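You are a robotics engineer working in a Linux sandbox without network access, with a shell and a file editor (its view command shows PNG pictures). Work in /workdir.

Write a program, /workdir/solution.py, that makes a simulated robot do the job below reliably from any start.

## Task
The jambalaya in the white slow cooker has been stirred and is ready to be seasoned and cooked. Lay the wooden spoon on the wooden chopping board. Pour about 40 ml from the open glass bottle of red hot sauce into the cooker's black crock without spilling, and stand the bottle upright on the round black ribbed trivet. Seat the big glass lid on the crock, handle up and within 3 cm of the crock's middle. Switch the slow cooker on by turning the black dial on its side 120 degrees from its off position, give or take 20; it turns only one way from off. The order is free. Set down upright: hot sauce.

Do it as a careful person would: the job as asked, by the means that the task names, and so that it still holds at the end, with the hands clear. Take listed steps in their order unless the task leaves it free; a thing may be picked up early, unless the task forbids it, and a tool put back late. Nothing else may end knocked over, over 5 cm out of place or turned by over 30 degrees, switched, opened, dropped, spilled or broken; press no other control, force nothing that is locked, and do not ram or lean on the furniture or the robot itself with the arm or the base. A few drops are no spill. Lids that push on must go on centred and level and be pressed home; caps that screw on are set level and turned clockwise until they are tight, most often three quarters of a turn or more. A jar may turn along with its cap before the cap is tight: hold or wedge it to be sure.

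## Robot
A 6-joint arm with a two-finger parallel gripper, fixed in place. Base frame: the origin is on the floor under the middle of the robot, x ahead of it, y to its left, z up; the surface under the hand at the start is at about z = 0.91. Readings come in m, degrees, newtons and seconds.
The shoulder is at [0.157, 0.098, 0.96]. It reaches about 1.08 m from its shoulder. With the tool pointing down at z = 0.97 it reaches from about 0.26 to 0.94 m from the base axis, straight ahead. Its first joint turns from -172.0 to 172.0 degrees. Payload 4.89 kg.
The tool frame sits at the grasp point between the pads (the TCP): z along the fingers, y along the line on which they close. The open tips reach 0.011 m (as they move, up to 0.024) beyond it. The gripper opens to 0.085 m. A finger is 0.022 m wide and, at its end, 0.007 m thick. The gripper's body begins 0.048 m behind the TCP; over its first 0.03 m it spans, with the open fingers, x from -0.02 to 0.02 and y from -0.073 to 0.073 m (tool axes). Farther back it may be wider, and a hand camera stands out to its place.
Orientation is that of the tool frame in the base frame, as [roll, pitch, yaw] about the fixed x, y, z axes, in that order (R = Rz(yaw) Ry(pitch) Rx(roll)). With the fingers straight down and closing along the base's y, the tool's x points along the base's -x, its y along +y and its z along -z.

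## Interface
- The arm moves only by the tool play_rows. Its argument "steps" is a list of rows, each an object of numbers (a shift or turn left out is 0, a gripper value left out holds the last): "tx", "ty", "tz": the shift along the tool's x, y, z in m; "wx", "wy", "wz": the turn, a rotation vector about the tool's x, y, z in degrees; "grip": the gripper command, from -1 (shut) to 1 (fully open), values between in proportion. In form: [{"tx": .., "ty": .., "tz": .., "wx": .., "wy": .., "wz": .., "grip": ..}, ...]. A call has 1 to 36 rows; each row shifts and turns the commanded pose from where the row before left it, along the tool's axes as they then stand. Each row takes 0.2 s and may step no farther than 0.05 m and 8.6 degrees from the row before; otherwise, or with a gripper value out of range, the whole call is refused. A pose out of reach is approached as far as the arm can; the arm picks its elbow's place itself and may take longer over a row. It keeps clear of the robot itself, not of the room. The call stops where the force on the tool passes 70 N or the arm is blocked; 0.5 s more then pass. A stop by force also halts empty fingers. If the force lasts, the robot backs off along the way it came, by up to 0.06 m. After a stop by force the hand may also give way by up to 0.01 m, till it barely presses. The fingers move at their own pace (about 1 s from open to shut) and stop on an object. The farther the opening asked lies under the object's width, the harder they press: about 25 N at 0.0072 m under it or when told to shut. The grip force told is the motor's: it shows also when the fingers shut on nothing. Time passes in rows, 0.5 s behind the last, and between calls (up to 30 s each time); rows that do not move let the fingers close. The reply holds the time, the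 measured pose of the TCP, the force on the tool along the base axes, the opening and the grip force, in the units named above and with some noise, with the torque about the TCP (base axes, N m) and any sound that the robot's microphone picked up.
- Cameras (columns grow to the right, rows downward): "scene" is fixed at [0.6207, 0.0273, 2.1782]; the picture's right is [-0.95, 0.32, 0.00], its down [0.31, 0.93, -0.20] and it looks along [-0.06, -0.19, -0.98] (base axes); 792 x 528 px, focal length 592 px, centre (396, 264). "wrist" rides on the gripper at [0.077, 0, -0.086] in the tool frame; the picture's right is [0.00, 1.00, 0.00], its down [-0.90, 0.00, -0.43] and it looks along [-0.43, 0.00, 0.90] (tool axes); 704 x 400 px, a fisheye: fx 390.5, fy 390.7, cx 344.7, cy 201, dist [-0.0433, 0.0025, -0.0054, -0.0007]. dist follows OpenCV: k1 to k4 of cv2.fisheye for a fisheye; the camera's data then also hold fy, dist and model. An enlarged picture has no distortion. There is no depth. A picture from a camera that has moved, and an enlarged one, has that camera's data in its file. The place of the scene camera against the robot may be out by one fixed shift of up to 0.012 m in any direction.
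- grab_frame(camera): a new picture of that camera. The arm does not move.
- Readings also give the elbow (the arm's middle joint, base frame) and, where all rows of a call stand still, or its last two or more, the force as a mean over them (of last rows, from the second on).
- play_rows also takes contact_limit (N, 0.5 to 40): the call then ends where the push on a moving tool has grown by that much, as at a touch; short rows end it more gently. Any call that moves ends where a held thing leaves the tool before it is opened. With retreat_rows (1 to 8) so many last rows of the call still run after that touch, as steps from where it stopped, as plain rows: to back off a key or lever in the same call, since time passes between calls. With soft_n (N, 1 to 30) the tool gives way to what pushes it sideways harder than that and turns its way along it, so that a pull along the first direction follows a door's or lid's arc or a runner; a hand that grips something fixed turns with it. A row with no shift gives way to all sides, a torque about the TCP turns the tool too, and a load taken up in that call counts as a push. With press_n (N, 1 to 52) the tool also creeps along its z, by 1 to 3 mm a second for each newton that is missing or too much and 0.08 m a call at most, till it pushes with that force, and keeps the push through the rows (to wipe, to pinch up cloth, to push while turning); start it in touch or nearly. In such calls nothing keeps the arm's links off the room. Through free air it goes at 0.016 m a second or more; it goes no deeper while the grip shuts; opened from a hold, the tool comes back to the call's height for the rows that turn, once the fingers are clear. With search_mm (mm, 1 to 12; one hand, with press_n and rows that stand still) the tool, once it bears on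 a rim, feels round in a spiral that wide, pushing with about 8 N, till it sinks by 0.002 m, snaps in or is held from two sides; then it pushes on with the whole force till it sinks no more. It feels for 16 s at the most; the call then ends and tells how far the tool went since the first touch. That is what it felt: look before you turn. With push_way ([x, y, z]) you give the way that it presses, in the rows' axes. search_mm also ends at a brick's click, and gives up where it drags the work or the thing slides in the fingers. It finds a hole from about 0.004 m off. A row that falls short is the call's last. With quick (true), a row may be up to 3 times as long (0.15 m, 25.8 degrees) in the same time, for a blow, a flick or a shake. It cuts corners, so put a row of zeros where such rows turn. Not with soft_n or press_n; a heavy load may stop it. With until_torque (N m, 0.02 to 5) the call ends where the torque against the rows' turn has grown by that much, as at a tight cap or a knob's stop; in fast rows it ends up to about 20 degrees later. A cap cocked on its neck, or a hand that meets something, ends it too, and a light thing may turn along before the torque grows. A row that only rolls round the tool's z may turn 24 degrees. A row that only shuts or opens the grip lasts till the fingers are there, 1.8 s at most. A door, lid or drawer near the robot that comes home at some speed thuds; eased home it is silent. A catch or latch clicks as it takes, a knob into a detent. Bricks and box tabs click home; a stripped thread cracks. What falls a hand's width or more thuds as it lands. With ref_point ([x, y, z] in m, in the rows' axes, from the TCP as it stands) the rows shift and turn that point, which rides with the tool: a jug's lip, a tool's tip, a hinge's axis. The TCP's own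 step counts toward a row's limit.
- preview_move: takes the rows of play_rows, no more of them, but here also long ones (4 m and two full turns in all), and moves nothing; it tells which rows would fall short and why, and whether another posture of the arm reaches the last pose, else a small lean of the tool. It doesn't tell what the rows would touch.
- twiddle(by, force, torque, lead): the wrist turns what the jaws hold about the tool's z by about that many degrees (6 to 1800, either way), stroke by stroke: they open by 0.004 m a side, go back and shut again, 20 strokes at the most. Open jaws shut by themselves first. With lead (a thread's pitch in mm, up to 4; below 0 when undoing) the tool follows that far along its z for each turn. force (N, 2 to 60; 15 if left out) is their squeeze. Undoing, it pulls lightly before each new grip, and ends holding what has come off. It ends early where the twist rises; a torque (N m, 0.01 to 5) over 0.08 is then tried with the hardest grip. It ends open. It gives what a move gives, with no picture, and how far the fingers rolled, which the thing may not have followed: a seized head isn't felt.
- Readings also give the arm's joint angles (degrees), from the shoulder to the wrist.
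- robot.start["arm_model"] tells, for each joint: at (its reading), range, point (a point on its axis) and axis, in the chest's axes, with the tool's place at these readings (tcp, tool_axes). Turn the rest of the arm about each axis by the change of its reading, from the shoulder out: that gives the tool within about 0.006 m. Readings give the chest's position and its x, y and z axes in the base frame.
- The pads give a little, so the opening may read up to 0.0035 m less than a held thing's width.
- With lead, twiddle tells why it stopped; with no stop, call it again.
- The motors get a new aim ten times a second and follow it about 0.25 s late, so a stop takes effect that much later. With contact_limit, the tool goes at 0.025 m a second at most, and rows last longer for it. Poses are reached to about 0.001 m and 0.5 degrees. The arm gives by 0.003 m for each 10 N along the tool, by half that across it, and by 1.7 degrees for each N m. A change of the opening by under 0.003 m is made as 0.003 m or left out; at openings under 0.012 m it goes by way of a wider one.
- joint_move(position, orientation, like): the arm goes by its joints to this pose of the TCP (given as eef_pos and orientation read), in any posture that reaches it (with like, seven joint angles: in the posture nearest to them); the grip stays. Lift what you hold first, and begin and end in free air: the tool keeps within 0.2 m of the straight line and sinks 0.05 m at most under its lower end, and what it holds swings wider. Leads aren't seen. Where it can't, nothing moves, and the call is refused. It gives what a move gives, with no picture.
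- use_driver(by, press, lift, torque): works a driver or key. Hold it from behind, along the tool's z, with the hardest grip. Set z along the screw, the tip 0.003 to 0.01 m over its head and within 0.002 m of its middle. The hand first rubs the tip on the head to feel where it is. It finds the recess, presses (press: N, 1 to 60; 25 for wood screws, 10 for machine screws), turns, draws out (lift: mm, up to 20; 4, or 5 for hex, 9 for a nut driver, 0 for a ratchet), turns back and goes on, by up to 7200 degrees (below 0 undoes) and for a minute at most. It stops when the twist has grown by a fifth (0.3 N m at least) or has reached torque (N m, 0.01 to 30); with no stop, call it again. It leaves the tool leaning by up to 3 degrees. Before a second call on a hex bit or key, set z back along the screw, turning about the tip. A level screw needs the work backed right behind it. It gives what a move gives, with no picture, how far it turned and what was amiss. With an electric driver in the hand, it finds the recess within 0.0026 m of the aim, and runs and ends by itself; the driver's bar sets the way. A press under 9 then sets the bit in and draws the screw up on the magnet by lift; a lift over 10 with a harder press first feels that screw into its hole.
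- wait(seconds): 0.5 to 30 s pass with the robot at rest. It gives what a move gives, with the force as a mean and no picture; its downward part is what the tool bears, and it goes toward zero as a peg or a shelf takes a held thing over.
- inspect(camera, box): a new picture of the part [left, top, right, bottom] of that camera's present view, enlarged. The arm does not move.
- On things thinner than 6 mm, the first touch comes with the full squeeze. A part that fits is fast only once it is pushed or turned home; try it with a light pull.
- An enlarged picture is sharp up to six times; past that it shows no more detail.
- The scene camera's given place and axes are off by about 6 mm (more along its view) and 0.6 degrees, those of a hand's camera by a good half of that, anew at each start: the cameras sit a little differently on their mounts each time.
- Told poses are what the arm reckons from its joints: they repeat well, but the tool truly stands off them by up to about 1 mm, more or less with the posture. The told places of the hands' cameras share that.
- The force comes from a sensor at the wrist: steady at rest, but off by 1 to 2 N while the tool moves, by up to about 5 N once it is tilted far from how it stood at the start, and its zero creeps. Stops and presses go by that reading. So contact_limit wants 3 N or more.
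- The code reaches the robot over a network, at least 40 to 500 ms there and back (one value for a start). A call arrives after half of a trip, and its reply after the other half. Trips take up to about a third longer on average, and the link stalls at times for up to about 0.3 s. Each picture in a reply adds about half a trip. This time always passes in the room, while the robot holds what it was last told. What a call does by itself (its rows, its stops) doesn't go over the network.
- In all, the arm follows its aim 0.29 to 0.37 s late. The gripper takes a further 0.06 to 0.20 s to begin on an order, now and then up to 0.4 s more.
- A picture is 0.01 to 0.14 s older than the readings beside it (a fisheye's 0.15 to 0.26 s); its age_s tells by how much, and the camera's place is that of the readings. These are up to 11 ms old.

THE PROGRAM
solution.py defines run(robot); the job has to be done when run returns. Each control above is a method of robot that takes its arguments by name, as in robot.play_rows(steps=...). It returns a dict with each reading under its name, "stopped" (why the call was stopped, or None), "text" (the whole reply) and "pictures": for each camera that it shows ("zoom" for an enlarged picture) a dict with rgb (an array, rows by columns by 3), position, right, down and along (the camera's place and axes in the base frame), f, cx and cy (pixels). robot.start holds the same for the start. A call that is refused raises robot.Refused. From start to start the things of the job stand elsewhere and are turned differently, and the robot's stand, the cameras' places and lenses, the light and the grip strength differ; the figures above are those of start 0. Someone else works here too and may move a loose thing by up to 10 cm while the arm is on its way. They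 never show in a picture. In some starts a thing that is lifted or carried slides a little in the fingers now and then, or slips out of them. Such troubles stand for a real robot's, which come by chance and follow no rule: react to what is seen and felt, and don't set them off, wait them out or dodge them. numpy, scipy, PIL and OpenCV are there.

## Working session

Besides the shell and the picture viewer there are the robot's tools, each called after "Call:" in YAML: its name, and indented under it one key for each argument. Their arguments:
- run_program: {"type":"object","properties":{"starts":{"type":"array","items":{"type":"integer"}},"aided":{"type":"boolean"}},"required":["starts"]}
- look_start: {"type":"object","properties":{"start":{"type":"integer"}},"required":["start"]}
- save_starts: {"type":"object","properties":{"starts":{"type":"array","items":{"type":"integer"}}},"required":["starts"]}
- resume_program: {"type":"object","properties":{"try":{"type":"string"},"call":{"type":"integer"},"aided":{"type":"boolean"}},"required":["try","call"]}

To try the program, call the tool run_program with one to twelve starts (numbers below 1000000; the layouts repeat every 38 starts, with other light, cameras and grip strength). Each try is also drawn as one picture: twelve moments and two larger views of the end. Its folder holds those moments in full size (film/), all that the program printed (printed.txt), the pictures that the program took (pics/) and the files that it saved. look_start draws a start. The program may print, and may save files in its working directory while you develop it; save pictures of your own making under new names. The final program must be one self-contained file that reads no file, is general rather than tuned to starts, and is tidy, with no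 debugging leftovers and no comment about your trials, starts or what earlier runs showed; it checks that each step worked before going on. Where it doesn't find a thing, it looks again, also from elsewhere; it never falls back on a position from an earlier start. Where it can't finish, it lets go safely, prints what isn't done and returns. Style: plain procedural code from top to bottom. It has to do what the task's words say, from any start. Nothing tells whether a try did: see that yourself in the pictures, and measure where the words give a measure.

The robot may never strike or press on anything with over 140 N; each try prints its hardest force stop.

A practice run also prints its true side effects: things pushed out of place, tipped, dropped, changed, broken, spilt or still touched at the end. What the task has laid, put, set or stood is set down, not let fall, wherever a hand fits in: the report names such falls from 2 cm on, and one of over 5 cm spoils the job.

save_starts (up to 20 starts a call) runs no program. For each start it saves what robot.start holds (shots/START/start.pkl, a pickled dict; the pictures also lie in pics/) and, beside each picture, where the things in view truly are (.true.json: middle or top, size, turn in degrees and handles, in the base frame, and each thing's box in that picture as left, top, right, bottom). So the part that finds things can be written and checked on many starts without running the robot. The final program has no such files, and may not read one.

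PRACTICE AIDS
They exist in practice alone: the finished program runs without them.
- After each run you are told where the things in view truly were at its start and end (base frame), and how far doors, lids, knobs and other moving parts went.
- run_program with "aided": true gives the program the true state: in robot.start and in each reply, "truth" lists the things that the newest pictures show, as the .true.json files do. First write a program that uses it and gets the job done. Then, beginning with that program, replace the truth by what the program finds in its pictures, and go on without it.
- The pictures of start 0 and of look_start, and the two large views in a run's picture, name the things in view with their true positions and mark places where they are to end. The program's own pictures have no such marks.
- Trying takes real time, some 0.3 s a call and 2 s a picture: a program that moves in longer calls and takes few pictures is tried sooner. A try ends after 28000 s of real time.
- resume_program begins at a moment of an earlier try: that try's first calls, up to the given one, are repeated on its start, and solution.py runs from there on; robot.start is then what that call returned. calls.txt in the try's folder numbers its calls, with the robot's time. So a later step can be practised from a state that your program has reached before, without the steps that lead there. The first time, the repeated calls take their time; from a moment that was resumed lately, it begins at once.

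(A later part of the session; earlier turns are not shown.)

Call:
run_program:
  starts: [4,6,7,8,9,10]
  aided: true

```text
start 4: the program ran to its end; ended at 491 s after 220 calls; force stops 0; side effects: none; picture: runs/016_start4/film.png
truly, at the start (base frame, m): bamboo spoon middle [0.78, -0.25, 1.113], turned 165.0 degrees; chopping board top [0.5, -0.64, 0.92], turned -93.0 degrees; hot sauce bottle middle [0.492, -0.385, 1.001], turned -139.0 degrees; stoneware crock middle [0.8, -0.25, 1.043], turned 161.0 degrees; trivet top [0.5, -0.21, 0.928], turned -90.0 degrees; glass lid middle [0.463, 0.125, 0.949], turned 62.0 degrees; crock rim top [0.8, -0.25, 1.097], turned -90.0 degrees; heat dial middle [0.843, -0.124, 0.978], turned to 0.0 degrees (shut 0.0, open 180.0); trivet middle [0.5, -0.21, 0.919], turned -90.0 degrees
truly, at the end (base frame, m): bamboo spoon middle [0.508, -0.633, 0.925], turned 89.0 degrees; chopping board top [0.5, -0.64, 0.92], turned -93.0 degrees; hot sauce bottle middle [0.511, -0.199, 1.019], turned -122.0 degrees; stoneware crock middle [0.8, -0.25, 1.043], turned 161.0 degrees; glass lid middle [0.801, -0.25, 1.136], turned -19.0 degrees; crock rim top [0.8, -0.25, 1.097], turned -90.0 degrees; heat dial middle [0.843, -0.124, 0.978], turned to 120.7 degrees (shut 0.0, open 180.0); slow cooker middle [0.8, -0.25, 0.998], turned 161.0 degrees; trivet middle [0.5, -0.21, 0.919], turned -90.0 degrees
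truly, parts that move: heat dial turns from 0 (shut) to 180 (open) degrees: 0 at the start, 0 to 121.6 on the way, 120.7 at the end; top island drawer unit drawer slides from 0 (shut) to 475 (open) mm: 0 at the start, 0 to 0 on the way, 0 at the end; kitchen timer's dial turns from 0 (shut) to 355 (open) degrees: 0 at the start, 0 to 0 on the way, 0 at the end; second island drawer unit drawer slides from 0 (shut) to 475 (open) mm: 0 at the start, 0 to 0 on the way, 0 at the end
r<put<lay_spoon tcp [ 0.508 -0.61   0.945] stopped in row 16: the force on the tool changed by as much as was ask [0.2, 0.0, 0.4] 0.026
103 put t= 230.9
106 spot spoon (hold None) off 0.004 0.76 0.52 0.42 seen 0.99 err along -5.7 side 0.1 yaw -1.4
106 spot board (hold None) off 0.014 0.62 0.33 0.29 seen 0.79 err along 6.6 side -2.7 yaw 2.6
109 spot bottle (hold None) off 0.009 0.54 0.15 0.04 seen 1.00 err along 3.5 side 3.1
112 spot bottle (hold None) off 0.013 0.51 0.24 0.22 seen 1.00 err along -8.1 side 0.9
118 took bottle width 0.0456 force 38.1 mount [ 1.741  0.752 -8.148] 0.71
121 spot crock (hold bottle) off 0.001 0.69 0.69 0.60 seen 0.92 err along -0.1 side 0.7 yaw 1.4
      tip 60.0
126 sauce 103.6 tilt 59.8 true tilt 60
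      tip 72.7
130 sauce 107.0 tilt 72.7 true tilt 73
      tip 87.9
      tip 80.0
136 sauce 76.5 tilt 80.1 true tilt 80
      tip 88.6
      tip 80.0
142 sauce 71.7 tilt 80.1 true tilt 80
      tip 89.0
      tip 80.0
148 sauce None tilt 80.1 true tilt 80
      tip 82.6
152 sauce 66.4 tilt 82.3 true tilt 82
      tip 0.0
156 spot trivet (hold bottle) off 0.009 0.72 0.71 0.71 seen 1.00 err along 6.5 side 2.0
   .. call 157 lower<put<season tcp [ 0.504 -0.203  1.011] stopped in row 18: the force on the tool changed by as much as was ask [0.5, 1.0, -3.8] 0.0452
161 put t= 366.0
164 spot bottle (hold None) off 0.012 0.46 0.16 0.08 seen 1.00 err along 2.5 side 0.3
164 spot trivet (hold None) off 0.005 0.72 0.72 0.71 seen 1.00 err along 1.1 side 1.4
167 spot lid (hold None) off 0.004 0.66 0.20 0.16 seen 1.00 err along 4.1 side 3.0
   handle 60 true 62.0
170 spot lid (hold None) off 0.008 0.67 0.17 0.14 seen 0.91 err along -1.1 side -3.0
176 took lid width 0.0124 force 38.7 mount [ 1.741  0.752 -8.148] 0.71
180 spot crock (hold lid) off 0.003 0.52 0.48 0.45 seen 0.73 err along 0.5 side 4.7 yaw 2.9
   .. call 181 lower<put<cover tcp [ 0.799 -0.249  1.164] stopped in row 18: the force on the tool changed by as much as was ask [-0.2, 1.2, -3.8] 0.0124
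185 put t= 419.4
188 spot crock (hold None) off 0.002 0.70 0.69 0.69 seen 0.98 err along 1.2 side 1.0 yaw -2.0
188 spot lid (hold None) off 0.005 1.00 0.17 0.16 seen 1.00 err along 3.0 side 1.0
191 spot crock (hold None) off 0.001 0.70 0.70 0.69 seen 0.98 err along 0.4 side 0.9 yaw -3.3
      dial reach (30, 0)
   pointer -6.0 true 0.0
      dial reach (30, 10)
   .. call 205 heard click
   .. call 213 heard click
      dial reach (30, 10)
   pointer 122.0 true 120.7
Done, with 41 ml poured.

start 6: the program ran to its end; ended at 487 s after 229 calls; force stops 0; side effects: none; picture: runs/016_start6/film.png
truly, at the start (base frame, m): bamboo spoon middle [0.78, -0.3, 1.113], turned 165.0 degrees; chopping board top [0.5, -0.69, 0.92], turned -93.0 degrees; hot sauce bottle middle [0.537, -0.453, 1.001], turned 18.0 degrees; stoneware crock middle [0.8, -0.3, 1.043], turned 161.0 degrees; trivet top [0.445, -0.246, 0.928], turned -123.0 degrees; glass lid middle [0.467, 0.084, 0.949], turned 69.0 degrees; crock rim top [0.8, -0.3, 1.097], turned -90.0 degrees; heat dial middle [0.843, -0.174, 0.978], turned to 0.0 degrees (shut 0.0, open 180.0); trivet middle [0.445, -0.246, 0.919], turned -123.0 degrees
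truly, at the end (base frame, m): bamboo spoon middle [0.512, -0.681, 0.925], turned -89.0 degrees; chopping board top [0.5, -0.69, 0.92], turned -93.0 degrees; hot sauce bottle middle [0.445, -0.244, 1.019], turned 39.0 degrees; stoneware crock middle [0.8, -0.3, 1.043], turned 161.0 degrees; trivet top [0.445, -0.246, 0.928], turned -123.0 degrees; glass lid middle [0.797, -0.298, 1.136], turned -22.0 degrees; crock rim top [0.8, -0.3, 1.097], turned -90.0 degrees; slow cooker middle [0.8, -0.3, 0.998], turned 161.0 degrees
truly, parts that move: heat dial turns from 0 (shut) to 180 (open) degrees: 0 at the start, 0 to 123.8 on the way, 119.9 at the end; top island drawer unit drawer slides from 0 (shut) to 475 (open) mm: 0 at the start, 0 to 0 on the way, 0 at the end; second island drawer unit drawer slides from 0 (shut) to 475 (open) mm: 0 at the start, 0 to 0 on the way, 0 at the end; kitchen timer's dial turns from 0 (shut) to 355 (open) degrees: 0 at the start, 0 to 0 on the way, 0 at the end
lower<put<lay_spoon tcp [ 0.513 -0.692  0.95 ] stopped in row 17: the force on the tool changed by as much as was ask [0.0, -0.8, 0.3] 0.0252
122 put t= 260.4
125 spot spoon (hold None) off 0.009 0.73 0.46 0.40 seen 1.00 err along -1.5 side -6.0 yaw 3.0
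125 spot board (hold None) off 0.009 0.64 0.34 0.32 seen 0.72 err along -11.8 side 6.1 yaw 3.0
128 spot bottle (hold None) off 0.02 0.56 0.16 0.09 seen 1.00 err along 0.2 side -0.4
131 spot bottle (hold None) off 0.003 0.75 0.19 0.14 seen 1.00 err along -3.3 side -0.5
137 took bottle width 0.0455 force 23.4 mount [-1.45   0.769 -0.781] 0.69
140 spot crock (hold bottle) off 0.009 0.63 0.35 0.34 seen 0.91 err along -9.3 side -4.8 yaw -3.6
      tip 60.0
145 sauce 97.7 tilt 59.9 true tilt 60
      tip 74.2
149 sauce 97.4 tilt 74.3 true tilt 74
      tip 88.8
      tip 81.6
155 sauce 69.7 tilt 81.2 true tilt 81
      tip 89.9
      tip 81.6
161 sauce 59.7 tilt 81.9 true tilt 82
      tip 0.0
165 spot trivet (hold bottle) off 0.024 0.70 0.70 0.70 seen 1.00 err along -1.4 side 2.5
   .. call 166 lower<put<season tcp [ 0.443 -0.245  1.012] stopped in row 18: the force on the tool changed by as much as was ask [1.0, -2.2, -0.2] 0.0445
170 put t= 370.4
173 spot bottle (hold None) off 0.002 0.53 0.09 0.08 seen 1.00 err along -0.8 side 0.1
173 spot trivet (hold None) off 0.003 0.71 0.20 0.17 seen 1.00 err along -3.4 side 1.1
176 spot lid (hold None) off 0.023 0.56 0.19 0.19 seen 1.00 err along -5.0 side 0.2
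   handle 78 true 69.0
179 spot lid (hold None) off 0.008 0.64 0.17 0.14 seen 0.93 err along 2.4 side 2.1
185 took lid width 0.0125 force 23.7 mount [-2.182  0.223 -0.9  ] 0.70
189 spot crock (hold lid) off 0.005 0.50 0.47 0.44 seen 0.69 err along -4.3 side 6.1 yaw 6.1
   !! call 189 t=410.6 travel<put<cover lid SLID in hand [-0.    -0.     0.004] tilt 2 foot [1.148, 1.235]
   .. call 190 lower<put<cover tcp [ 0.797 -0.298  1.167] stopped in row 17: the force on the tool changed by as much as was ask [2.7, -2.0, -5.8] 0.0125
194 put t= 420.6
197 spot crock (hold None) off 0.001 0.72 0.72 0.24 seen 0.99 err along -2.9 side 0.1 yaw 2.5
197 spot lid (hold None) off 0.001 0.95 0.15 0.14 seen 1.00 err along -0.3 side 0.1
200 spot crock (hold None) off 0.001 0.72 0.72 0.23 seen 0.99 err along -3.0 side -0.6 yaw 1.7
      dial reach (30, 0)
   pointer -6.0 true 0.0
      dial reach (30, 10)
   .. call 214 heard click
   .. call 222 heard click
      dial reach (30, 10)
   pointer 122.0 true 119.9
Done, with 38 ml poured.

start 7: the program ran to its end; ended at 685 s after 349 calls; force stops 0; side effects: none; picture: runs/016_start7/film.png
truly, at the start (base frame, m): bamboo spoon middle [0.73, -0.35, 1.113], turned 165.0 degrees; chopping board top [0.45, -0.74, 0.92], turned -93.0 degrees; hot sauce bottle middle [0.484, -0.504, 1.001], turned -2.0 degrees; stoneware crock middle [0.75, -0.35, 1.043], turned 161.0 degrees; trivet top [0.419, -0.276, 0.928], turned 0.0 degrees; glass lid middle [0.441, 0.018, 0.949], turned 168.0 degrees; crock rim top [0.75, -0.35, 1.097], turned -90.0 degrees; heat dial middle [0.793, -0.224, 0.978], turned to 0.0 degrees (shut 0.0, open 180.0); trivet middle [0.419, -0.276, 0.919], turned 0.0 degrees
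truly, at the end (base frame, m): bamboo spoon middle [0.459, -0.726, 0.925], turned 90.0 degrees; chopping board top [0.45, -0.74, 0.92], turned -93.0 degrees; hot sauce bottle middle [0.44, -0.262, 1.019], turned 9.0 degrees; stoneware crock middle [0.75, -0.35, 1.043], turned 161.0 degrees; glass lid middle [0.754, -0.35, 1.136], turned 153.0 degrees; crock rim top [0.75, -0.35, 1.097], turned -90.0 degrees; heat dial middle [0.793, -0.223, 0.978], turned to 119.4 degrees (shut 0.0, open 180.0); slow cooker middle [0.75, -0.35, 0.998], turned 161.0 degrees
truly, parts that move: heat dial turns from 0 (shut) to 180 (open) degrees: 0 at the start, 0 to 119.4 on the way, 119.4 at the end; kitchen timer's dial turns from 0 (shut) to 355 (open) degrees: 0 at the start, 0 to 0 on the way, 0 at the end; top island drawer unit drawer slides from 0 (shut) to 475 (open) mm: 0 at the start, 0 to 0 on the way, 0 at the end; second island drawer unit drawer slides from 0 (shut) to 475 (open) mm: 0 at the start, 0 to 0 on the way, 0 at the end
een 1.00 err along 828.9 side -300.0
248 spot bottle (hold None) off None -0.09 -0.09 -0.11 seen 0.66 err along 989.4 side -353.3
251 spot bottle (hold None) off None 0.00 -0.05 -0.09 seen 1.00 err along 417.8 side 40.2
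254 spot bottle (hold None) off 0.086 0.43 0.21 0.18 seen 0.99 err along 14.8 side 2.1
257 spot bottle (hold None) off None 0.40 0.20 -0.01 seen 1.00 err along 13.3 side 1.5
260 spot bottle (hold None) off None -0.09 -0.09 -0.10 seen 0.68 err along 288.7 side -104.0
264 spot bottle (hold None) off None 0.00 0.00 -0.09 seen 0.08 err along 295.0 side -227.0
267 spot bottle (hold None) off None 0.00 0.00 0.00 seen 0.18 err along 232.4 side -481.9
the bottle was not found
272 spot bottle (hold None) off None -0.08 -0.08 -0.09 seen 0.80 err along 426.7 side 298.1
275 spot bottle (hold None) off None 0.24 0.14 0.08 seen 0.80 err along 28.7 side -2.6
278 spot bottle (hold None) off None 0.03 0.01 -0.01 seen 1.00 err along 141.7 side -219.3
281 spot bottle (hold None) off None 0.28 0.05 0.00 seen 0.90 err along 703.0 side 458.2
284 spot bottle (hold None) off None 0.15 0.13 0.12 seen 1.00 err along 519.8 side 607.1
287 spot bottle (hold None) off None 0.00 -0.05 -0.09 seen 1.00 err along 427.3 side 44.7
290 spot bottle (hold None) off 0.086 0.43 0.21 0.18 seen 0.99 err along 15.4 side 2.1
293 spot bottle (hold None) off 0.03 0.59 0.45 0.06 seen 1.00 err along 16.4 side -0.6
293 spot trivet (hold None) off 0.013 0.63 0.62 0.59 seen 1.00 err along 0.0 side -0.9
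296 spot lid (hold None) off 0.013 0.53 0.44 0.20 seen 1.00 err along 7.2 side 4.2
   handle 172 true 168.0
299 spot lid (hold None) off 0.005 0.60 0.22 0.15 seen 0.92 err along -3.2 side 2.3
305 took lid width 0.0121 force 43.5 mount [ 0.182  0.223 -1.505] 0.73
309 spot crock (hold lid) off 0.003 0.48 0.44 0.42 seen 0.73 err along 0.5 side 3.7 yaw 13.4
   .. call 310 lower<put<cover tcp [ 0.751 -0.348  1.186] stopped in row 13: the force on the tool changed by as much as was ask [-1.6, 0.6, -6.6] 0.0129
314 put t= 620.6
317 spot crock (hold None) off 0.002 0.67 0.67 0.67 seen 0.98 err along 1.6 side 1.5 yaw 3.6
317 spot lid (hold None) off 0.006 0.94 0.20 0.16 seen 1.00 err along 2.9 side 1.4
320 spot crock (hold None) off 0.001 0.67 0.67 0.66 seen 0.98 err along 2.2 side 2.1 yaw 5.0
      dial reach (25, -10)
   pointer 0.0 true 0.0
      dial reach (30, -10)
   .. call 334 heard click
   .. call 342 heard click
      dial reach (30, -10)
   pointer 120.0 true 119.4
Done, with 40 ml poured.

start 8: the program ran to its end; ended at 502 s after 233 calls; force stops 0; side effects: none; picture: runs/016_start8/film.png
truly, at the start (base frame, m): bamboo spoon middle [0.73, -0.25, 1.113], turned 165.0 degrees; chopping board top [0.45, -0.64, 0.92], turned -93.0 degrees; hot sauce bottle middle [0.378, -0.363, 1.001], turned 149.0 degrees; stoneware crock middle [0.75, -0.25, 1.043], turned 161.0 degrees; trivet top [0.384, -0.219, 0.928], turned 177.0 degrees; glass lid middle [0.414, 0.082, 0.949], turned -8.0 degrees; crock rim top [0.75, -0.25, 1.097], turned -90.0 degrees; heat dial middle [0.793, -0.124, 0.978], turned to 0.0 degrees (shut 0.0, open 180.0)
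truly, at the end (base frame, m): bamboo spoon middle [0.462, -0.621, 0.925], turned 90.0 degrees; chopping board top [0.45, -0.64, 0.92], turned -93.0 degrees; hot sauce bottle middle [0.391, -0.21, 1.019], turned 144.0 degrees; stoneware crock middle [0.75, -0.25, 1.043], turned 161.0 degrees; glass lid middle [0.749, -0.247, 1.136], turned -20.0 degrees; crock rim top [0.75, -0.25, 1.097], turned -90.0 degrees; heat dial middle [0.794, -0.124, 0.978], turned to 120.9 degrees (shut 0.0, open 180.0); slow cooker middle [0.75, -0.25, 0.998], turned 161.0 degrees
truly, parts that move: heat dial turns from 0 (shut) to 180 (open) degrees: 0 at the start, 0 to 121.4 on the way, 120.9 at the end; top island drawer unit drawer slides from 0 (shut) to 475 (open) mm: 0 at the start, 0 to 0 on the way, 0 at the end; kitchen timer's dial turns from 0 (shut) to 355 (open) degrees: 0 at the start, 0 to 0 on the way, 0 at the end; second island drawer unit drawer slides from 0 (shut) to 475 (open) mm: 0 at the start, 0 to 0 on the way, 0 at the end
 tilt 60.0 true tilt 60
      tip 62.9
137 sauce 125.9 tilt 62.7 true tilt 63
      tip 86.0
      tip 76.6
143 sauce 96.9 tilt 76.7 true tilt 77
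      tip 86.9
      tip 76.6
149 sauce 83.6 tilt 76.6 true tilt 76
      tip 0.0
153 spot trivet (hold bottle) off 0.026 0.68 0.67 0.67 seen 1.00 err along 14.7 side 0.5
   .. call 154 lower<put<season tcp [ 0.395 -0.208  1.012] stopped in row 18: the force on the tool changed by as much as was ask [1.9, -0.2, 1.9] 0.0453
158 put t= 352.8
161 spot bottle (hold None) off 0.005 0.76 0.76 0.16 seen 1.00 err along 6.6 side 2.7
161 spot trivet (hold None) off 0.011 0.65 0.64 0.64 seen 1.00 err along 4.9 side 2.0
164 spot lid (hold None) off 0.016 0.52 0.43 0.14 seen 1.00 err along 1.2 side 1.6
   handle 176 true 172.0
167 spot lid (hold None) off 0.001 0.60 0.16 0.15 seen 0.92 err along -1.9 side 2.1
   !! call 169 t=372.0 play_rows take<cover lid MOVED [0.414 0.082 0.949] -> [0.442 0.175 0.949] yaw -8.0 -8.0 tilt 0 held False False tcp [0.372 0.087 1.086] [0.395 0.086 1.023] dist 0.143 0.077
the fingers did not close on the lid as they should
178 spot lid (hold None) off 0.095 0.61 0.40 0.15 seen 1.00 err along 0.5 side 3.4
181 spot lid (hold None) off 0.002 0.54 0.41 0.17 seen 1.00 err along 1.3 side 1.5
   handle 2 true 172.0
184 spot lid (hold None) off 0.004 0.59 0.20 0.18 seen 0.92 err along 0.4 side 4.8
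   !! call 188 t=408.2 play_rows set_opening<take<cover lid MOVED [0.442 0.175 0.949] -> [0.442 0.18  0.949] yaw -8.0 2.0 tilt 0 held False False tcp [0.442 0.179 0.976] [0.442 0.179 0.977] dist 0.028 0.028
190 took lid width 0.0123 force 40.6 mount [-1.161  0.634  0.688] 0.74
   !! call 190 t=419.1 travel<find<cover lid SLID in hand [0.002 0.001 0.005] tilt 1 foot [1.228, 1.31]
193 spot crock (hold lid) off 0.002 0.47 0.25 0.25 seen 0.75 err along 0.9 side 2.7 yaw -2.3
   .. call 194 lower<put<cover tcp [ 0.749 -0.247  1.172] stopped in row 16: the force on the tool changed by as much as was ask [0.4, 0.7, -4.2] 0.0123
198 put t= 434.9
201 spot crock (hold None) off 0.002 0.68 0.68 0.29 seen 0.99 err along 2.4 side 1.7 yaw -5.3
201 spot lid (hold None) off 0.004 0.91 0.22 0.19 seen 1.00 err along 4.6 side 1.2
204 spot crock (hold None) off 0.002 0.68 0.68 0.68 seen 0.99 err along 2.7 side 1.5 yaw 6.4
      dial reach (30, -10)
   pointer -6.0 true 0.0
      dial reach (30, -10)
   .. call 218 heard click
   .. call 226 heard click
      dial reach (30, -10)
   pointer 122.0 true 120.9
Done, with 42 ml poured.

start 9: the program ran to its end; ended at 435 s after 207 calls; force stops 0; side effects: none; picture: runs/016_start9/film.png
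truly, at the start (base frame, m): bamboo spoon middle [0.73, -0.25, 1.113], turned 165.0 degrees; chopping board top [0.45, -0.64, 0.92], turned -93.0 degrees; hot sauce bottle middle [0.417, -0.399, 1.001], turned 84.0 degrees; stoneware crock middle [0.75, -0.25, 1.043], turned 161.0 degrees; trivet top [0.426, -0.239, 0.928], turned -93.0 degrees; glass lid middle [0.438, 0.18, 0.949], turned 165.0 degrees; crock rim top [0.75, -0.25, 1.097], turned -90.0 degrees
truly, at the end (base frame, m): bamboo spoon middle [0.459, -0.642, 0.925], turned 90.0 degrees; chopping board top [0.45, -0.64, 0.92], turned -93.0 degrees; hot sauce bottle middle [0.423, -0.242, 1.019], turned 99.0 degrees; stoneware crock middle [0.75, -0.25, 1.043], turned 161.0 degrees; trivet top [0.426, -0.239, 0.928], turned -93.0 degrees; glass lid middle [0.752, -0.25, 1.136], turned 160.0 degrees; crock rim top [0.75, -0.25, 1.097], turned -90.0 degrees; slow cooker middle [0.75, -0.25, 0.998], turned 161.0 degrees
truly, parts that move: top island drawer unit drawer slides from 0 (shut) to 475 (open) mm: 0 at the start, 0 to 0 on the way, 0 at the end; heat dial turns from 0 (shut) to 180 (open) degrees: 0 at the start, 0 to 119.5 on the way, 119.5 at the end; kitchen timer's dial turns from 0 (shut) to 355 (open) degrees: 0 at the start, 0 to 0 on the way, 0 at the end; second island drawer unit drawer slides from 0 (shut) to 475 (open) mm: 0 at the start, 0 to 0 on the way, 0 at the end
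.03 0.03 0.02 seen 0.39 err along 173.1 side -863.0 yaw 81.4
101 spot board (hold spoon) off 0.004 0.66 0.45 0.38 seen 0.69 err along 10.6 side 4.5 yaw 3.0
   .. call 102 lower<put<lay_spoon tcp [ 0.459 -0.629  0.946] stopped in row 15: the force on the tool changed by as much as was ask [-0.1, -0.3, 1.6] 0.0254
106 put t= 225.8
109 spot spoon (hold None) off 0.011 0.77 0.57 0.52 seen 1.00 err along -7.3 side 1.4 yaw -1.8
109 spot board (hold None) off 0.001 0.65 0.65 0.34 seen 0.83 err along 10.0 side -4.7 yaw 1.7
112 spot bottle (hold None) off 0.019 0.80 0.25 0.10 seen 1.00 err along 5.2 side -0.1
115 spot bottle (hold None) off 0.003 0.77 0.68 0.28 seen 1.00 err along 4.3 side 1.0
121 took bottle width 0.0445 force 35.9 mount [-0.589  2.241  2.355] 0.75
124 spot crock (hold bottle) off 0.009 0.65 0.64 0.56 seen 0.96 err along 9.7 side 0.1 yaw 0.2
      tip 60.0
129 sauce 107.5 tilt 59.7 true tilt 60
      tip 71.5
133 sauce 107.2 tilt 71.8 true tilt 72
      tip 87.8
      tip 79.9
139 sauce 64.7 tilt 80.3 true tilt 80
      tip 0.0
143 spot trivet (hold bottle) off 0.013 0.69 0.68 0.68 seen 1.00 err along 0.7 side -0.7
   .. call 144 lower<put<season tcp [ 0.427 -0.239  1.011] stopped in row 18: the force on the tool changed by as much as was ask [1.0, -2.0, 1.5] 0.0445
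148 put t= 318.4
151 spot bottle (hold None) off 0.003 0.55 0.11 0.10 seen 1.00 err along 7.1 side 1.5
151 spot trivet (hold None) off 0.003 0.70 0.70 0.18 seen 1.00 err along 3.1 side -0.2
154 spot lid (hold None) off 0.017 0.52 0.40 0.15 seen 1.00 err along -0.6 side -1.7
   handle 174 true 165.0
157 spot lid (hold None) off 0.003 0.61 0.21 0.18 seen 0.91 err along -0.8 side 1.7
163 took lid width 0.0125 force 35.4 mount [-0.589  2.241  2.355] 0.75
167 spot crock (hold lid) off 0.002 0.51 0.46 0.46 seen 0.73 err along 1.5 side 2.8 yaw 8.8
   .. call 168 lower<put<cover tcp [ 0.75  -0.249  1.163] stopped in row 18: the force on the tool changed by as much as was ask [0.5, -0.4, -1.7] 0.0125
172 put t= 372.6
175 spot crock (hold None) off 0.003 0.68 0.68 0.25 seen 0.99 err along 2.5 side -0.5 yaw 2.0
175 spot lid (hold None) off 0.005 0.99 0.17 0.17 seen 1.00 err along 3.5 side -0.3
178 spot crock (hold None) off 0.001 0.68 0.68 0.26 seen 0.99 err along 1.8 side -0.3 yaw -2.5
      dial reach (30, -10)
   pointer -6.0 true 0.0
      dial reach (30, -10)
   .. call 192 heard click
   .. call 200 heard click
      dial reach (30, -10)
   pointer 120.0 true 119.5
Done, with 42 ml poured.

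start 10: the program ran to its end; ended at 411 s after 182 calls; force stops 0; side effects: none; picture: runs/016_start10/film.png
truly, at the start (base frame, m): bamboo spoon middle [0.73, -0.3, 1.113], turned 165.0 degrees; chopping board top [0.45, -0.69, 0.92], turned -93.0 degrees; hot sauce bottle middle [0.342, -0.439, 1.001], turned -128.0 degrees; stoneware crock middle [0.75, -0.3, 1.043], turned 161.0 degrees; trivet top [0.45, -0.26, 0.928], turned -90.0 degrees; glass lid middle [0.433, 0.195, 0.949], turned 163.0 degrees; crock rim top [0.75, -0.3, 1.097], turned -90.0 degrees; heat dial middle [0.793, -0.174, 0.978], turned to 0.0 degrees (shut 0.0, open 180.0); trivet middle [0.45, -0.26, 0.919], turned -90.0 degrees
truly, at the end (base frame, m): bamboo spoon middle [0.457, -0.677, 0.925], turned 89.0 degrees; chopping board top [0.45, -0.69, 0.92], turned -93.0 degrees; hot sauce bottle middle [0.463, -0.254, 1.019], turned -138.0 degrees; stoneware crock middle [0.75, -0.3, 1.043], turned 161.0 degrees; trivet top [0.45, -0.26, 0.928], turned -90.0 degrees; glass lid middle [0.753, -0.302, 1.136], turned 156.0 degrees; crock rim top [0.75, -0.3, 1.097], turned -90.0 degrees; heat dial middle [0.794, -0.174, 0.978], turned to 120.7 degrees (shut 0.0, open 180.0); slow cooker middle [0.75, -0.3, 0.998], turned 161.0 degrees; trivet middle [0.45, -0.26, 0.919], turned -90.0 degrees
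truly, parts that move: heat dial turns from 0 (shut) to 180 (open) degrees: 0 at the start, 0 to 120.7 on the way, 120.7 at the end; top island drawer unit drawer slides from 0 (shut) to 475 (open) mm: 0 at the start, 0 to 0 on the way, 0 at the end; kitchen timer's dial turns from 0 (shut) to 355 (open) degrees: 0 at the start, 0 to 0 on the way, 0 at the end; second island drawer unit drawer slides from 0 (shut) to 475 (open) mm: 0 at the start, 0 to 0 on the way, 0 at the end
rce 41.1 mount [-3.621 -1.606  0.578] 0.74
93 spot crock (hold bottle) off 0.003 0.68 0.68 0.58 seen 0.92 err along -0.9 side -1.8 yaw -1.3
      tip 60.0
98 sauce 116.4 tilt 59.8 true tilt 60
      tip 68.2
102 sauce 117.0 tilt 68.1 true tilt 68
      tip 86.9
      tip 78.2
108 sauce 93.4 tilt 78.2 true tilt 78
      tip 88.2
      tip 78.2
114 sauce 59.0 tilt 78.2 true tilt 78
      tip 0.0
118 spot trivet (hold bottle) off 0.01 0.72 0.72 0.70 seen 1.00 err along 4.9 side 0.5
   !! call 118 t=268.5 travel<put<season bottle SLID in hand [0.004 0.001 0.001] tilt 8 foot [0.978, 1.167]
   .. call 119 lower<put<season tcp [ 0.455 -0.258  1.021] stopped in row 16: the force on the tool changed by as much as was ask [3.5, -1.8, 0.8] 0.044
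   !! call 120 t=274.4 play_rows set_opening<let_go<put<season bottle MOVED [ 0.452 -0.259  1.021] -> [ 0.463 -0.254  1.019] yaw -138.0 -138.0 tilt 0 held True False tcp [ 0.455 -0.258  1.021] [ 0.454 -0.258  1.021] dist 0.003 0.003
123 put t= 278.3
126 spot bottle (hold None) off 0.013 0.55 0.06 0.01 seen 1.00 err along 2.7 side -0.8
126 spot trivet (hold None) off 0.004 0.69 0.68 0.21 seen 1.00 err along 1.2 side -0.1
129 spot lid (hold None) off 0.011 0.62 0.27 0.24 seen 1.00 err along 3.4 side -0.1
   handle 176 true 163.0
132 spot lid (hold None) off 0.001 0.59 0.22 0.20 seen 0.91 err along -1.4 side 2.8
   !! call 136 t=306.4 play_rows set_opening<take<cover lid MOVED [0.433 0.195 0.949] -> [0.435 0.198 0.949] yaw 163.0 176.0 tilt 0 held False False tcp [0.431 0.198 0.976] [0.431 0.198 0.977] dist 0.028 0.028
138 took lid width 0.0123 force 42.0 mount [-3.505 -1.595  0.45 ] 0.75
   !! call 138 t=318.4 travel<find<cover lid SLID in hand [ 0.001 -0.001  0.004] tilt 1 foot [1.196, 1.277]
142 spot crock (hold lid) off 0.003 0.53 0.48 0.48 seen 0.70 err along -1.8 side 0.3 yaw 6.7
   .. call 143 lower<put<cover tcp [ 0.75  -0.301  1.172] stopped in row 17: the force on the tool changed by as much as was ask [1.8, -0.3, -1.6] 0.0123
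147 put t= 339.5
150 spot crock (hold None) off 0.001 0.69 0.69 0.27 seen 0.99 err along 1.1 side -1.0 yaw 0.9
150 spot lid (hold None) off 0.005 0.95 0.20 0.17 seen 1.00 err along 2.0 side -0.6
153 spot crock (hold None) off 0.001 0.69 0.69 0.28 seen 0.98 err along 1.4 side -1.7 yaw 1.7
      dial reach (30, -10)
   pointer -6.0 true 0.0
      dial reach (30, -10)
   .. call 167 heard click
   .. call 175 heard click
      dial reach (30, -10)
   pointer 122.0 true 120.7
Done, with 58 ml poured.
```

```bash
cd /workdir && for s in 4 6 7; do echo == $s; cut -c1-170 runs/016_start$s/printed.txt | head -$([ $s = 7 ] && echo 75 || echo 28); done
```

```text
== 4
4 spot crock (hold None) off 0.006 0.69 0.69 0.36 seen 0.97 err along 1.5 side 1.0 yaw -4.2
7 spot spoon (hold None) off 0.019 0.88 0.62 0.50 seen 1.00 err along 2.8 side 0.6 yaw -0.1
10 spot spoon (hold None) off 0.0 0.86 0.66 0.62 seen 0.92 err along 2.7 side 0.5 yaw -0.1
16 took spoon width 0.0256 force 39.0 mount [ 1.345  0.9   -8.075] 0.60
20 spot board (hold spoon) off None 0.03 0.03 -0.00 seen 0.38 err along -181.5 side -39.3 yaw -5.3
25 spot board (hold spoon) off None 0.07 0.05 0.03 seen 0.15 err along 137.4 side -223.7 yaw -83.3
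28 spot board (hold spoon) off None 0.08 0.05 0.03 seen 0.17 err along 117.2 side -219.9 yaw -88.0
31 spot board (hold spoon) off None 0.02 -0.01 -0.03 seen 0.23 err along 117.8 side -279.4 yaw -64.9
34 spot board (hold spoon) off None 0.10 0.09 0.02 seen 0.70 err along 20.2 side -14.6 yaw 5.0
37 spot board (hold spoon) off None 0.01 -0.02 -0.03 seen 0.22 err along -72.8 side -268.5 yaw 25.4
40 spot board (hold spoon) off None -0.03 -0.03 -0.04 seen 0.39 err along 266.6 side 366.9 yaw -44.1
43 spot board (hold spoon) off None 0.18 0.18 0.13 seen 0.14 err along 94.5 side 69.1 yaw 86.9
46 spot board (hold spoon) off None 0.34 0.31 0.11 seen 0.17 err along 30.5 side 4.5 yaw 2.6
49 spot board (hold spoon) off None 0.07 0.06 0.05 seen 0.68 err along 1105.2 side 9.4 yaw -80.7
52 spot board (hold spoon) off None -0.01 -0.01 -0.02 seen 0.89 err along 1260.4 side -567.6 yaw -84.5
55 spot board (hold spoon) off None -0.03 -0.03 -0.04 seen 0.30 err along -407.6 side 745.2 yaw 54.1
58 spot board (hold spoon) off None 0.18 0.02 0.00 seen 0.33 err along -142.4 side 75.2 yaw -75.8
61 spot board (hold spoon) off None 0.02 -0.01 -0.01 seen 0.15 err along -224.7 side -70.9 yaw -0.6
65 spot board (hold spoon) off None 0.14 0.10 0.09 seen 0.36 err along -778.4 side 586.3 yaw 3.0
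the arm did not get through (row 10 (row 10: the arm would meet the robot's body; short by 0.016 m and 2.0 degrees))
   .. call 69 lower<put_back tcp [ 0.763 -0.245  1.128] stopped in row 24: the force on the tool changed by as much as was ask [-0.1, 0.2, 0.0] 0.0256
76 spot crock (hold None) off 0.002 0.71 0.70 0.70 seen 0.98 err along 0.2 side 1.7 yaw 4.2
79 spot spoon (hold None) off 0.003 0.91 0.66 0.48 seen 1.00 err along 2.9 side 0.1 yaw 0.2
82 spot spoon (hold None) off 0.004 0.85 0.67 0.60 seen 0.92 err along -1.4 side 0.6 yaw 0.3
88 took spoon width 0.026 force 38.8 mount [ 1.345  0.9   -8.075] 0.60
92 spot board (hold spoon) off None 0.03 0.02 -0.00 seen 0.31 err along 1095.0 side -693.3 yaw -72.2
98 spot board (hold spoon) off 0.013 0.64 0.48 0.35 seen 0.64 err along -5.3 side 9.7 yaw 2.2
   .. call 99 lower<put<lay_spoon tcp [ 0.508 -0.61   0.945] stopped in row 16: the force on the tool changed by as much as was ask [0.2, 0.0, 0.4] 0.026
== 6
4 spot crock (hold None) off 0.021 0.69 0.62 0.41 seen 0.96 err along -2.1 side 0.9 yaw -1.7
7 spot spoon (hold None) off 0.02 0.88 0.59 0.50 seen 1.00 err along -2.1 side 0.4 yaw -0.2
10 spot spoon (hold None) off 0.0 0.87 0.60 0.53 seen 0.92 err along -1.8 side 0.4 yaw -0.3
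16 took spoon width 0.0255 force 23.9 mount [-2.048  0.992 -1.208] 0.55
20 spot board (hold spoon) off None 0.13 0.05 0.03 seen 0.22 err along -172.5 side -29.0 yaw -9.4
25 spot board (hold spoon) off None 0.12 0.07 0.06 seen 0.25 err along -149.2 side -22.4 yaw -6.1
28 spot board (hold spoon) off None 0.23 0.18 0.08 seen 0.43 err along -10.8 side -18.6 yaw 1.1
31 spot board (hold spoon) off None 0.10 0.07 0.05 seen 0.23 err along -175.9 side 148.5 yaw -30.8
34 spot board (hold spoon) off None 0.05 0.02 0.02 seen 0.45 err along 27.1 side -244.1 yaw -75.1
37 spot board (hold spoon) off None 0.06 0.03 0.01 seen 0.25 err along -65.7 side -140.3 yaw 33.9
40 spot board (hold spoon) off None 0.00 -0.03 -0.04 seen 0.15 err along 353.4 side 354.5 yaw 73.5
43 spot board (hold spoon) off None 0.09 0.08 0.00 seen 0.10 err along -135.6 side 93.7 yaw 64.0
46 spot board (hold spoon) off None 0.38 0.23 0.16 seen 0.21 err along -33.6 side 12.9 yaw 2.5
49 spot board (hold spoon) off None 0.05 0.04 0.01 seen 0.45 err along 867.4 side -524.8 yaw -64.7
52 spot board (hold spoon) off None 0.02 0.01 -0.02 seen 0.89 err along 1261.3 side -623.8 yaw -89.0
the spoon slipped
   !! call 54 t=109.2 travel<put_back spoon SLID in hand [-0.    -0.     0.005] tilt 90 foot [1.153, 1.222]
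   .. call 55 lower<put_back tcp [ 0.759 -0.294  1.153] stopped in row 17: the force on the tool changed by as much as was ask [0.3, -0.3, 1.4] 0.0065
   !! call 56 t=115.2 play_rows set_opening<let_go<put_back spoon MOVED [ 0.779 -0.301  1.13 ] -> [ 0.782 -0.287  1.113] yaw 165.0 163.0 tilt 0 held True False tcp [ 0.75
62 spot crock (hold None) off 0.001 0.72 0.72 0.72 seen 0.99 err along -2.6 side 1.3 yaw 2.0
65 spot spoon (hold None) off 0.013 0.91 0.91 0.49 seen 1.00 err along 0.7 side -0.5 yaw -0.8
68 spot spoon (hold None) off 0.002 0.87 0.71 0.59 seen 0.92 err along -0.9 side 1.1 yaw -0.4
74 took spoon width 0.0255 force 23.3 mount [-2.048  0.992 -1.208] 0.55
   !! call 74 t=146.9 travel<find<lay_spoon spoon SLID in hand [ 0.056 -0.029  0.118] tilt 88 foot [0.925, 1.23]
   .. call 74 travel<find<lay_spoon tcp [ 0.643 -0.293  1.21 ] stopped in row 11: the held thing left the tool; the commanded pose is [0.3, -0.6, 0.1] 0.0
the spoon slipped
   !! call 75 t=148.9 play_rows set_opening<let_go<put_back spoon MOVED [ 0.614 -0.329  1.078] -> [ 0.484 -0.414  0.914] yaw 82.0 28.0 tilt 180 held True False tcp [ 0.64
81 spot crock (hold None) off 0.001 0.79 0.78 0.78 seen 0.98 err along -3.0 side -0.2 yaw -4.2
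== 7
4 spot crock (hold None) off 0.012 0.69 0.69 0.61 seen 0.98 err along 0.9 side 2.3 yaw -4.0
7 spot spoon (hold None) off 0.02 0.85 0.54 0.50 seen 1.00 err along 1.5 side 1.5 yaw -0.0
10 spot spoon (hold None) off 0.001 0.90 0.64 0.61 seen 1.00 err along 2.9 side 1.1 yaw -0.1
16 took spoon width 0.0257 force 43.7 mount [ 0.203  0.202 -1.753] 0.57
20 spot board (hold spoon) off None 0.06 0.04 0.00 seen 0.38 err along 88.7 side -176.5 yaw -43.3
25 spot board (hold spoon) off None 0.06 0.05 0.04 seen 0.38 err along 85.7 side -176.9 yaw -43.7
28 spot board (hold spoon) off None 0.07 0.05 0.01 seen 0.35 err along 83.2 side -185.7 yaw -44.1
31 spot board (hold spoon) off None 0.07 0.05 0.05 seen 0.39 err along 153.5 side -217.5 yaw -75.3
34 spot board (hold spoon) off None 0.07 0.06 0.04 seen 0.37 err along -12.4 side -130.4 yaw 32.2
37 spot board (hold spoon) off None 0.14 0.14 0.13 seen 0.36 err along -78.2 side -78.0 yaw 11.3
40 spot board (hold spoon) off None -0.03 -0.04 -0.04 seen 0.29 err along 488.0 side 440.2 yaw 87.5
43 spot board (hold spoon) off None 0.18 0.11 -0.03 seen 0.16 err along 4.4 side 121.9 yaw 82.8
46 spot board (hold spoon) off 0.229 0.44 0.31 0.30 seen 0.26 err along 16.7 side 9.1 yaw 2.5
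49 spot board (hold spoon) off None 0.11 0.06 0.02 seen 0.26 err along 98.2 side -196.3 yaw 75.6
53 spot board (hold spoon) off None 0.02 0.01 0.00 seen 0.66 err along 1012.9 side -244.8 yaw 18.5
56 spot board (hold spoon) off None 0.06 0.04 -0.01 seen 0.75 err along 1235.5 side -757.9 yaw -88.1
59 spot board (hold spoon) off None 0.07 0.00 -0.05 seen 0.23 err along -181.2 side 966.3 yaw 57.8
62 spot board (hold spoon) off None 0.04 0.00 -0.03 seen 0.60 err along -233.5 side -449.3 yaw 4.8
65 spot board (hold spoon) off None 0.00 -0.01 -0.02 seen 0.28 err along -123.7 side -198.5 yaw -19.7
the spoon slipped
   .. call 68 lower<put_back tcp [ 0.714 -0.344  1.148] stopped in row 17: the force on the tool changed by as much as was ask [0.3, 0.0, -0.4] 0.0062
   !! call 69 t=149.6 play_rows set_opening<let_go<put_back spoon MOVED [ 0.731 -0.35   1.137] -> [ 0.734 -0.336  1.113] yaw 165.0 163.0 tilt 0 held True False tcp [ 0.71
75 spot crock (hold None) off 0.0 0.71 0.71 0.70 seen 0.98 err along 2.1 side 1.7 yaw 3.1
78 spot spoon (hold None) off 0.017 0.93 0.49 0.49 seen 1.00 err along 3.7 side 1.4 yaw -0.4
81 spot spoon (hold None) off 0.002 0.89 0.63 0.58 seen 1.00 err along 3.4 side 1.4 yaw -0.2
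87 took spoon width 0.0257 force 43.6 mount [ 0.203  0.202 -1.753] 0.57
90 spot board (hold spoon) off None 0.11 0.09 0.01 seen 0.28 err along 1047.2 side -208.4 yaw 13.8
95 spot board (hold spoon) off 0.017 0.65 0.50 0.39 seen 0.67 err along -7.3 side 12.7 yaw 3.0
   .. call 96 lower<put<lay_spoon tcp [ 0.459 -0.708  0.945] stopped in row 16: the force on the tool changed by as much as was ask [0.5, -0.1, 0.5] 0.0254
100 put t= 212.2
103 spot spoon (hold None) off 0.013 0.73 0.56 0.47 seen 1.00 err along -7.6 side 6.0 yaw -2.3
103 spot board (hold None) off 0.017 0.61 0.30 0.29 seen 0.82 err along 9.1 side -2.0 yaw 2.1
106 spot bottle (hold None) off 0.01 0.60 0.12 0.12 seen 1.00 err along 4.4 side 0.7
109 spot bottle (hold None) off 0.015 0.50 0.17 0.14 seen 1.00 err along -10.3 side 1.0
115 took bottle width 0.0449 force 42.0 mount [ 0.182  0.223 -1.505] 0.73
118 spot crock (hold bottle) off 0.002 0.68 0.67 0.59 seen 0.88 err along -1.4 side 3.4 yaw 0.7
      tip 60.0
123 sauce None tilt 60.0 true tilt 60
      tip 60.0
127 sauce None tilt 60.0 true tilt 60
      tip 68.8
131 sauce 99.3 tilt 68.6 true tilt 69
      tip 73.8
135 sauce 98.6 tilt 73.8 true tilt 74
      tip 88.7
      tip 81.4
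141 sauce None tilt 81.3 true tilt 81
      tip 84.0
145 sauce 66.3 tilt 84.1 true tilt 84
      tip 89.3
      tip 81.4
151 sauce None tilt 81.3 true tilt 81
      tip 84.0
155 sauce 63.0 tilt 83.9 true tilt 83
      tip 89.7
      tip 81.4
161 sauce None tilt 81.5 true tilt 81
      tip 84.0
165 sauce 62.8 tilt 84.3 true tilt 84
      tip 90.1
      tip 81.4
171 sauce None tilt 81.2 true tilt 81
      tip 84.0
175 sauce 58.2 tilt 84.1 true tilt 84
      tip 0.0
180 spot trivet (hold bottle) off 0.018 0.62 0.61 0.61 seen 1.00 err along 11.5 side 3.5
   .. call 181 lower<put<season tcp [ 0.428 -0.267  1.027] stopped in row 14: the force on the tool changed by as much as was ask [-1.6, -0.8, 0.6] 0.0445
185 put t= 373.1
188 spot bottle (hold None) off None 0.42 0.09 0.05 seen 1.00 err along 5.4 side 0.9
193 spot bottle (hold None) off None -0.07 -0.08 -0.09 seen 0.66 err along 500.4 side 55.5
196 spot bottle (hold None) off None 0.30 -0.06 -0.09 seen 1.00 err along 25.3 side -6.2
199 spot bottle (hold None) off None 0.19 0.15 0.14 seen 0.80 err along 327.5 side -360.3
202 spot bottle (hold None) off None 0.34 0.05 0.04 seen 1.00 err along 832.4 side 104.6
205 spot bottle (hold None) off None -0.09 -0.09 -0.11 seen 0.66 err along 928.1 side 256.7
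208 spot bottle (hold None) off None 0.00 -0.05 -0.09 seen 1.00 err along 409.0 side 43.6
```

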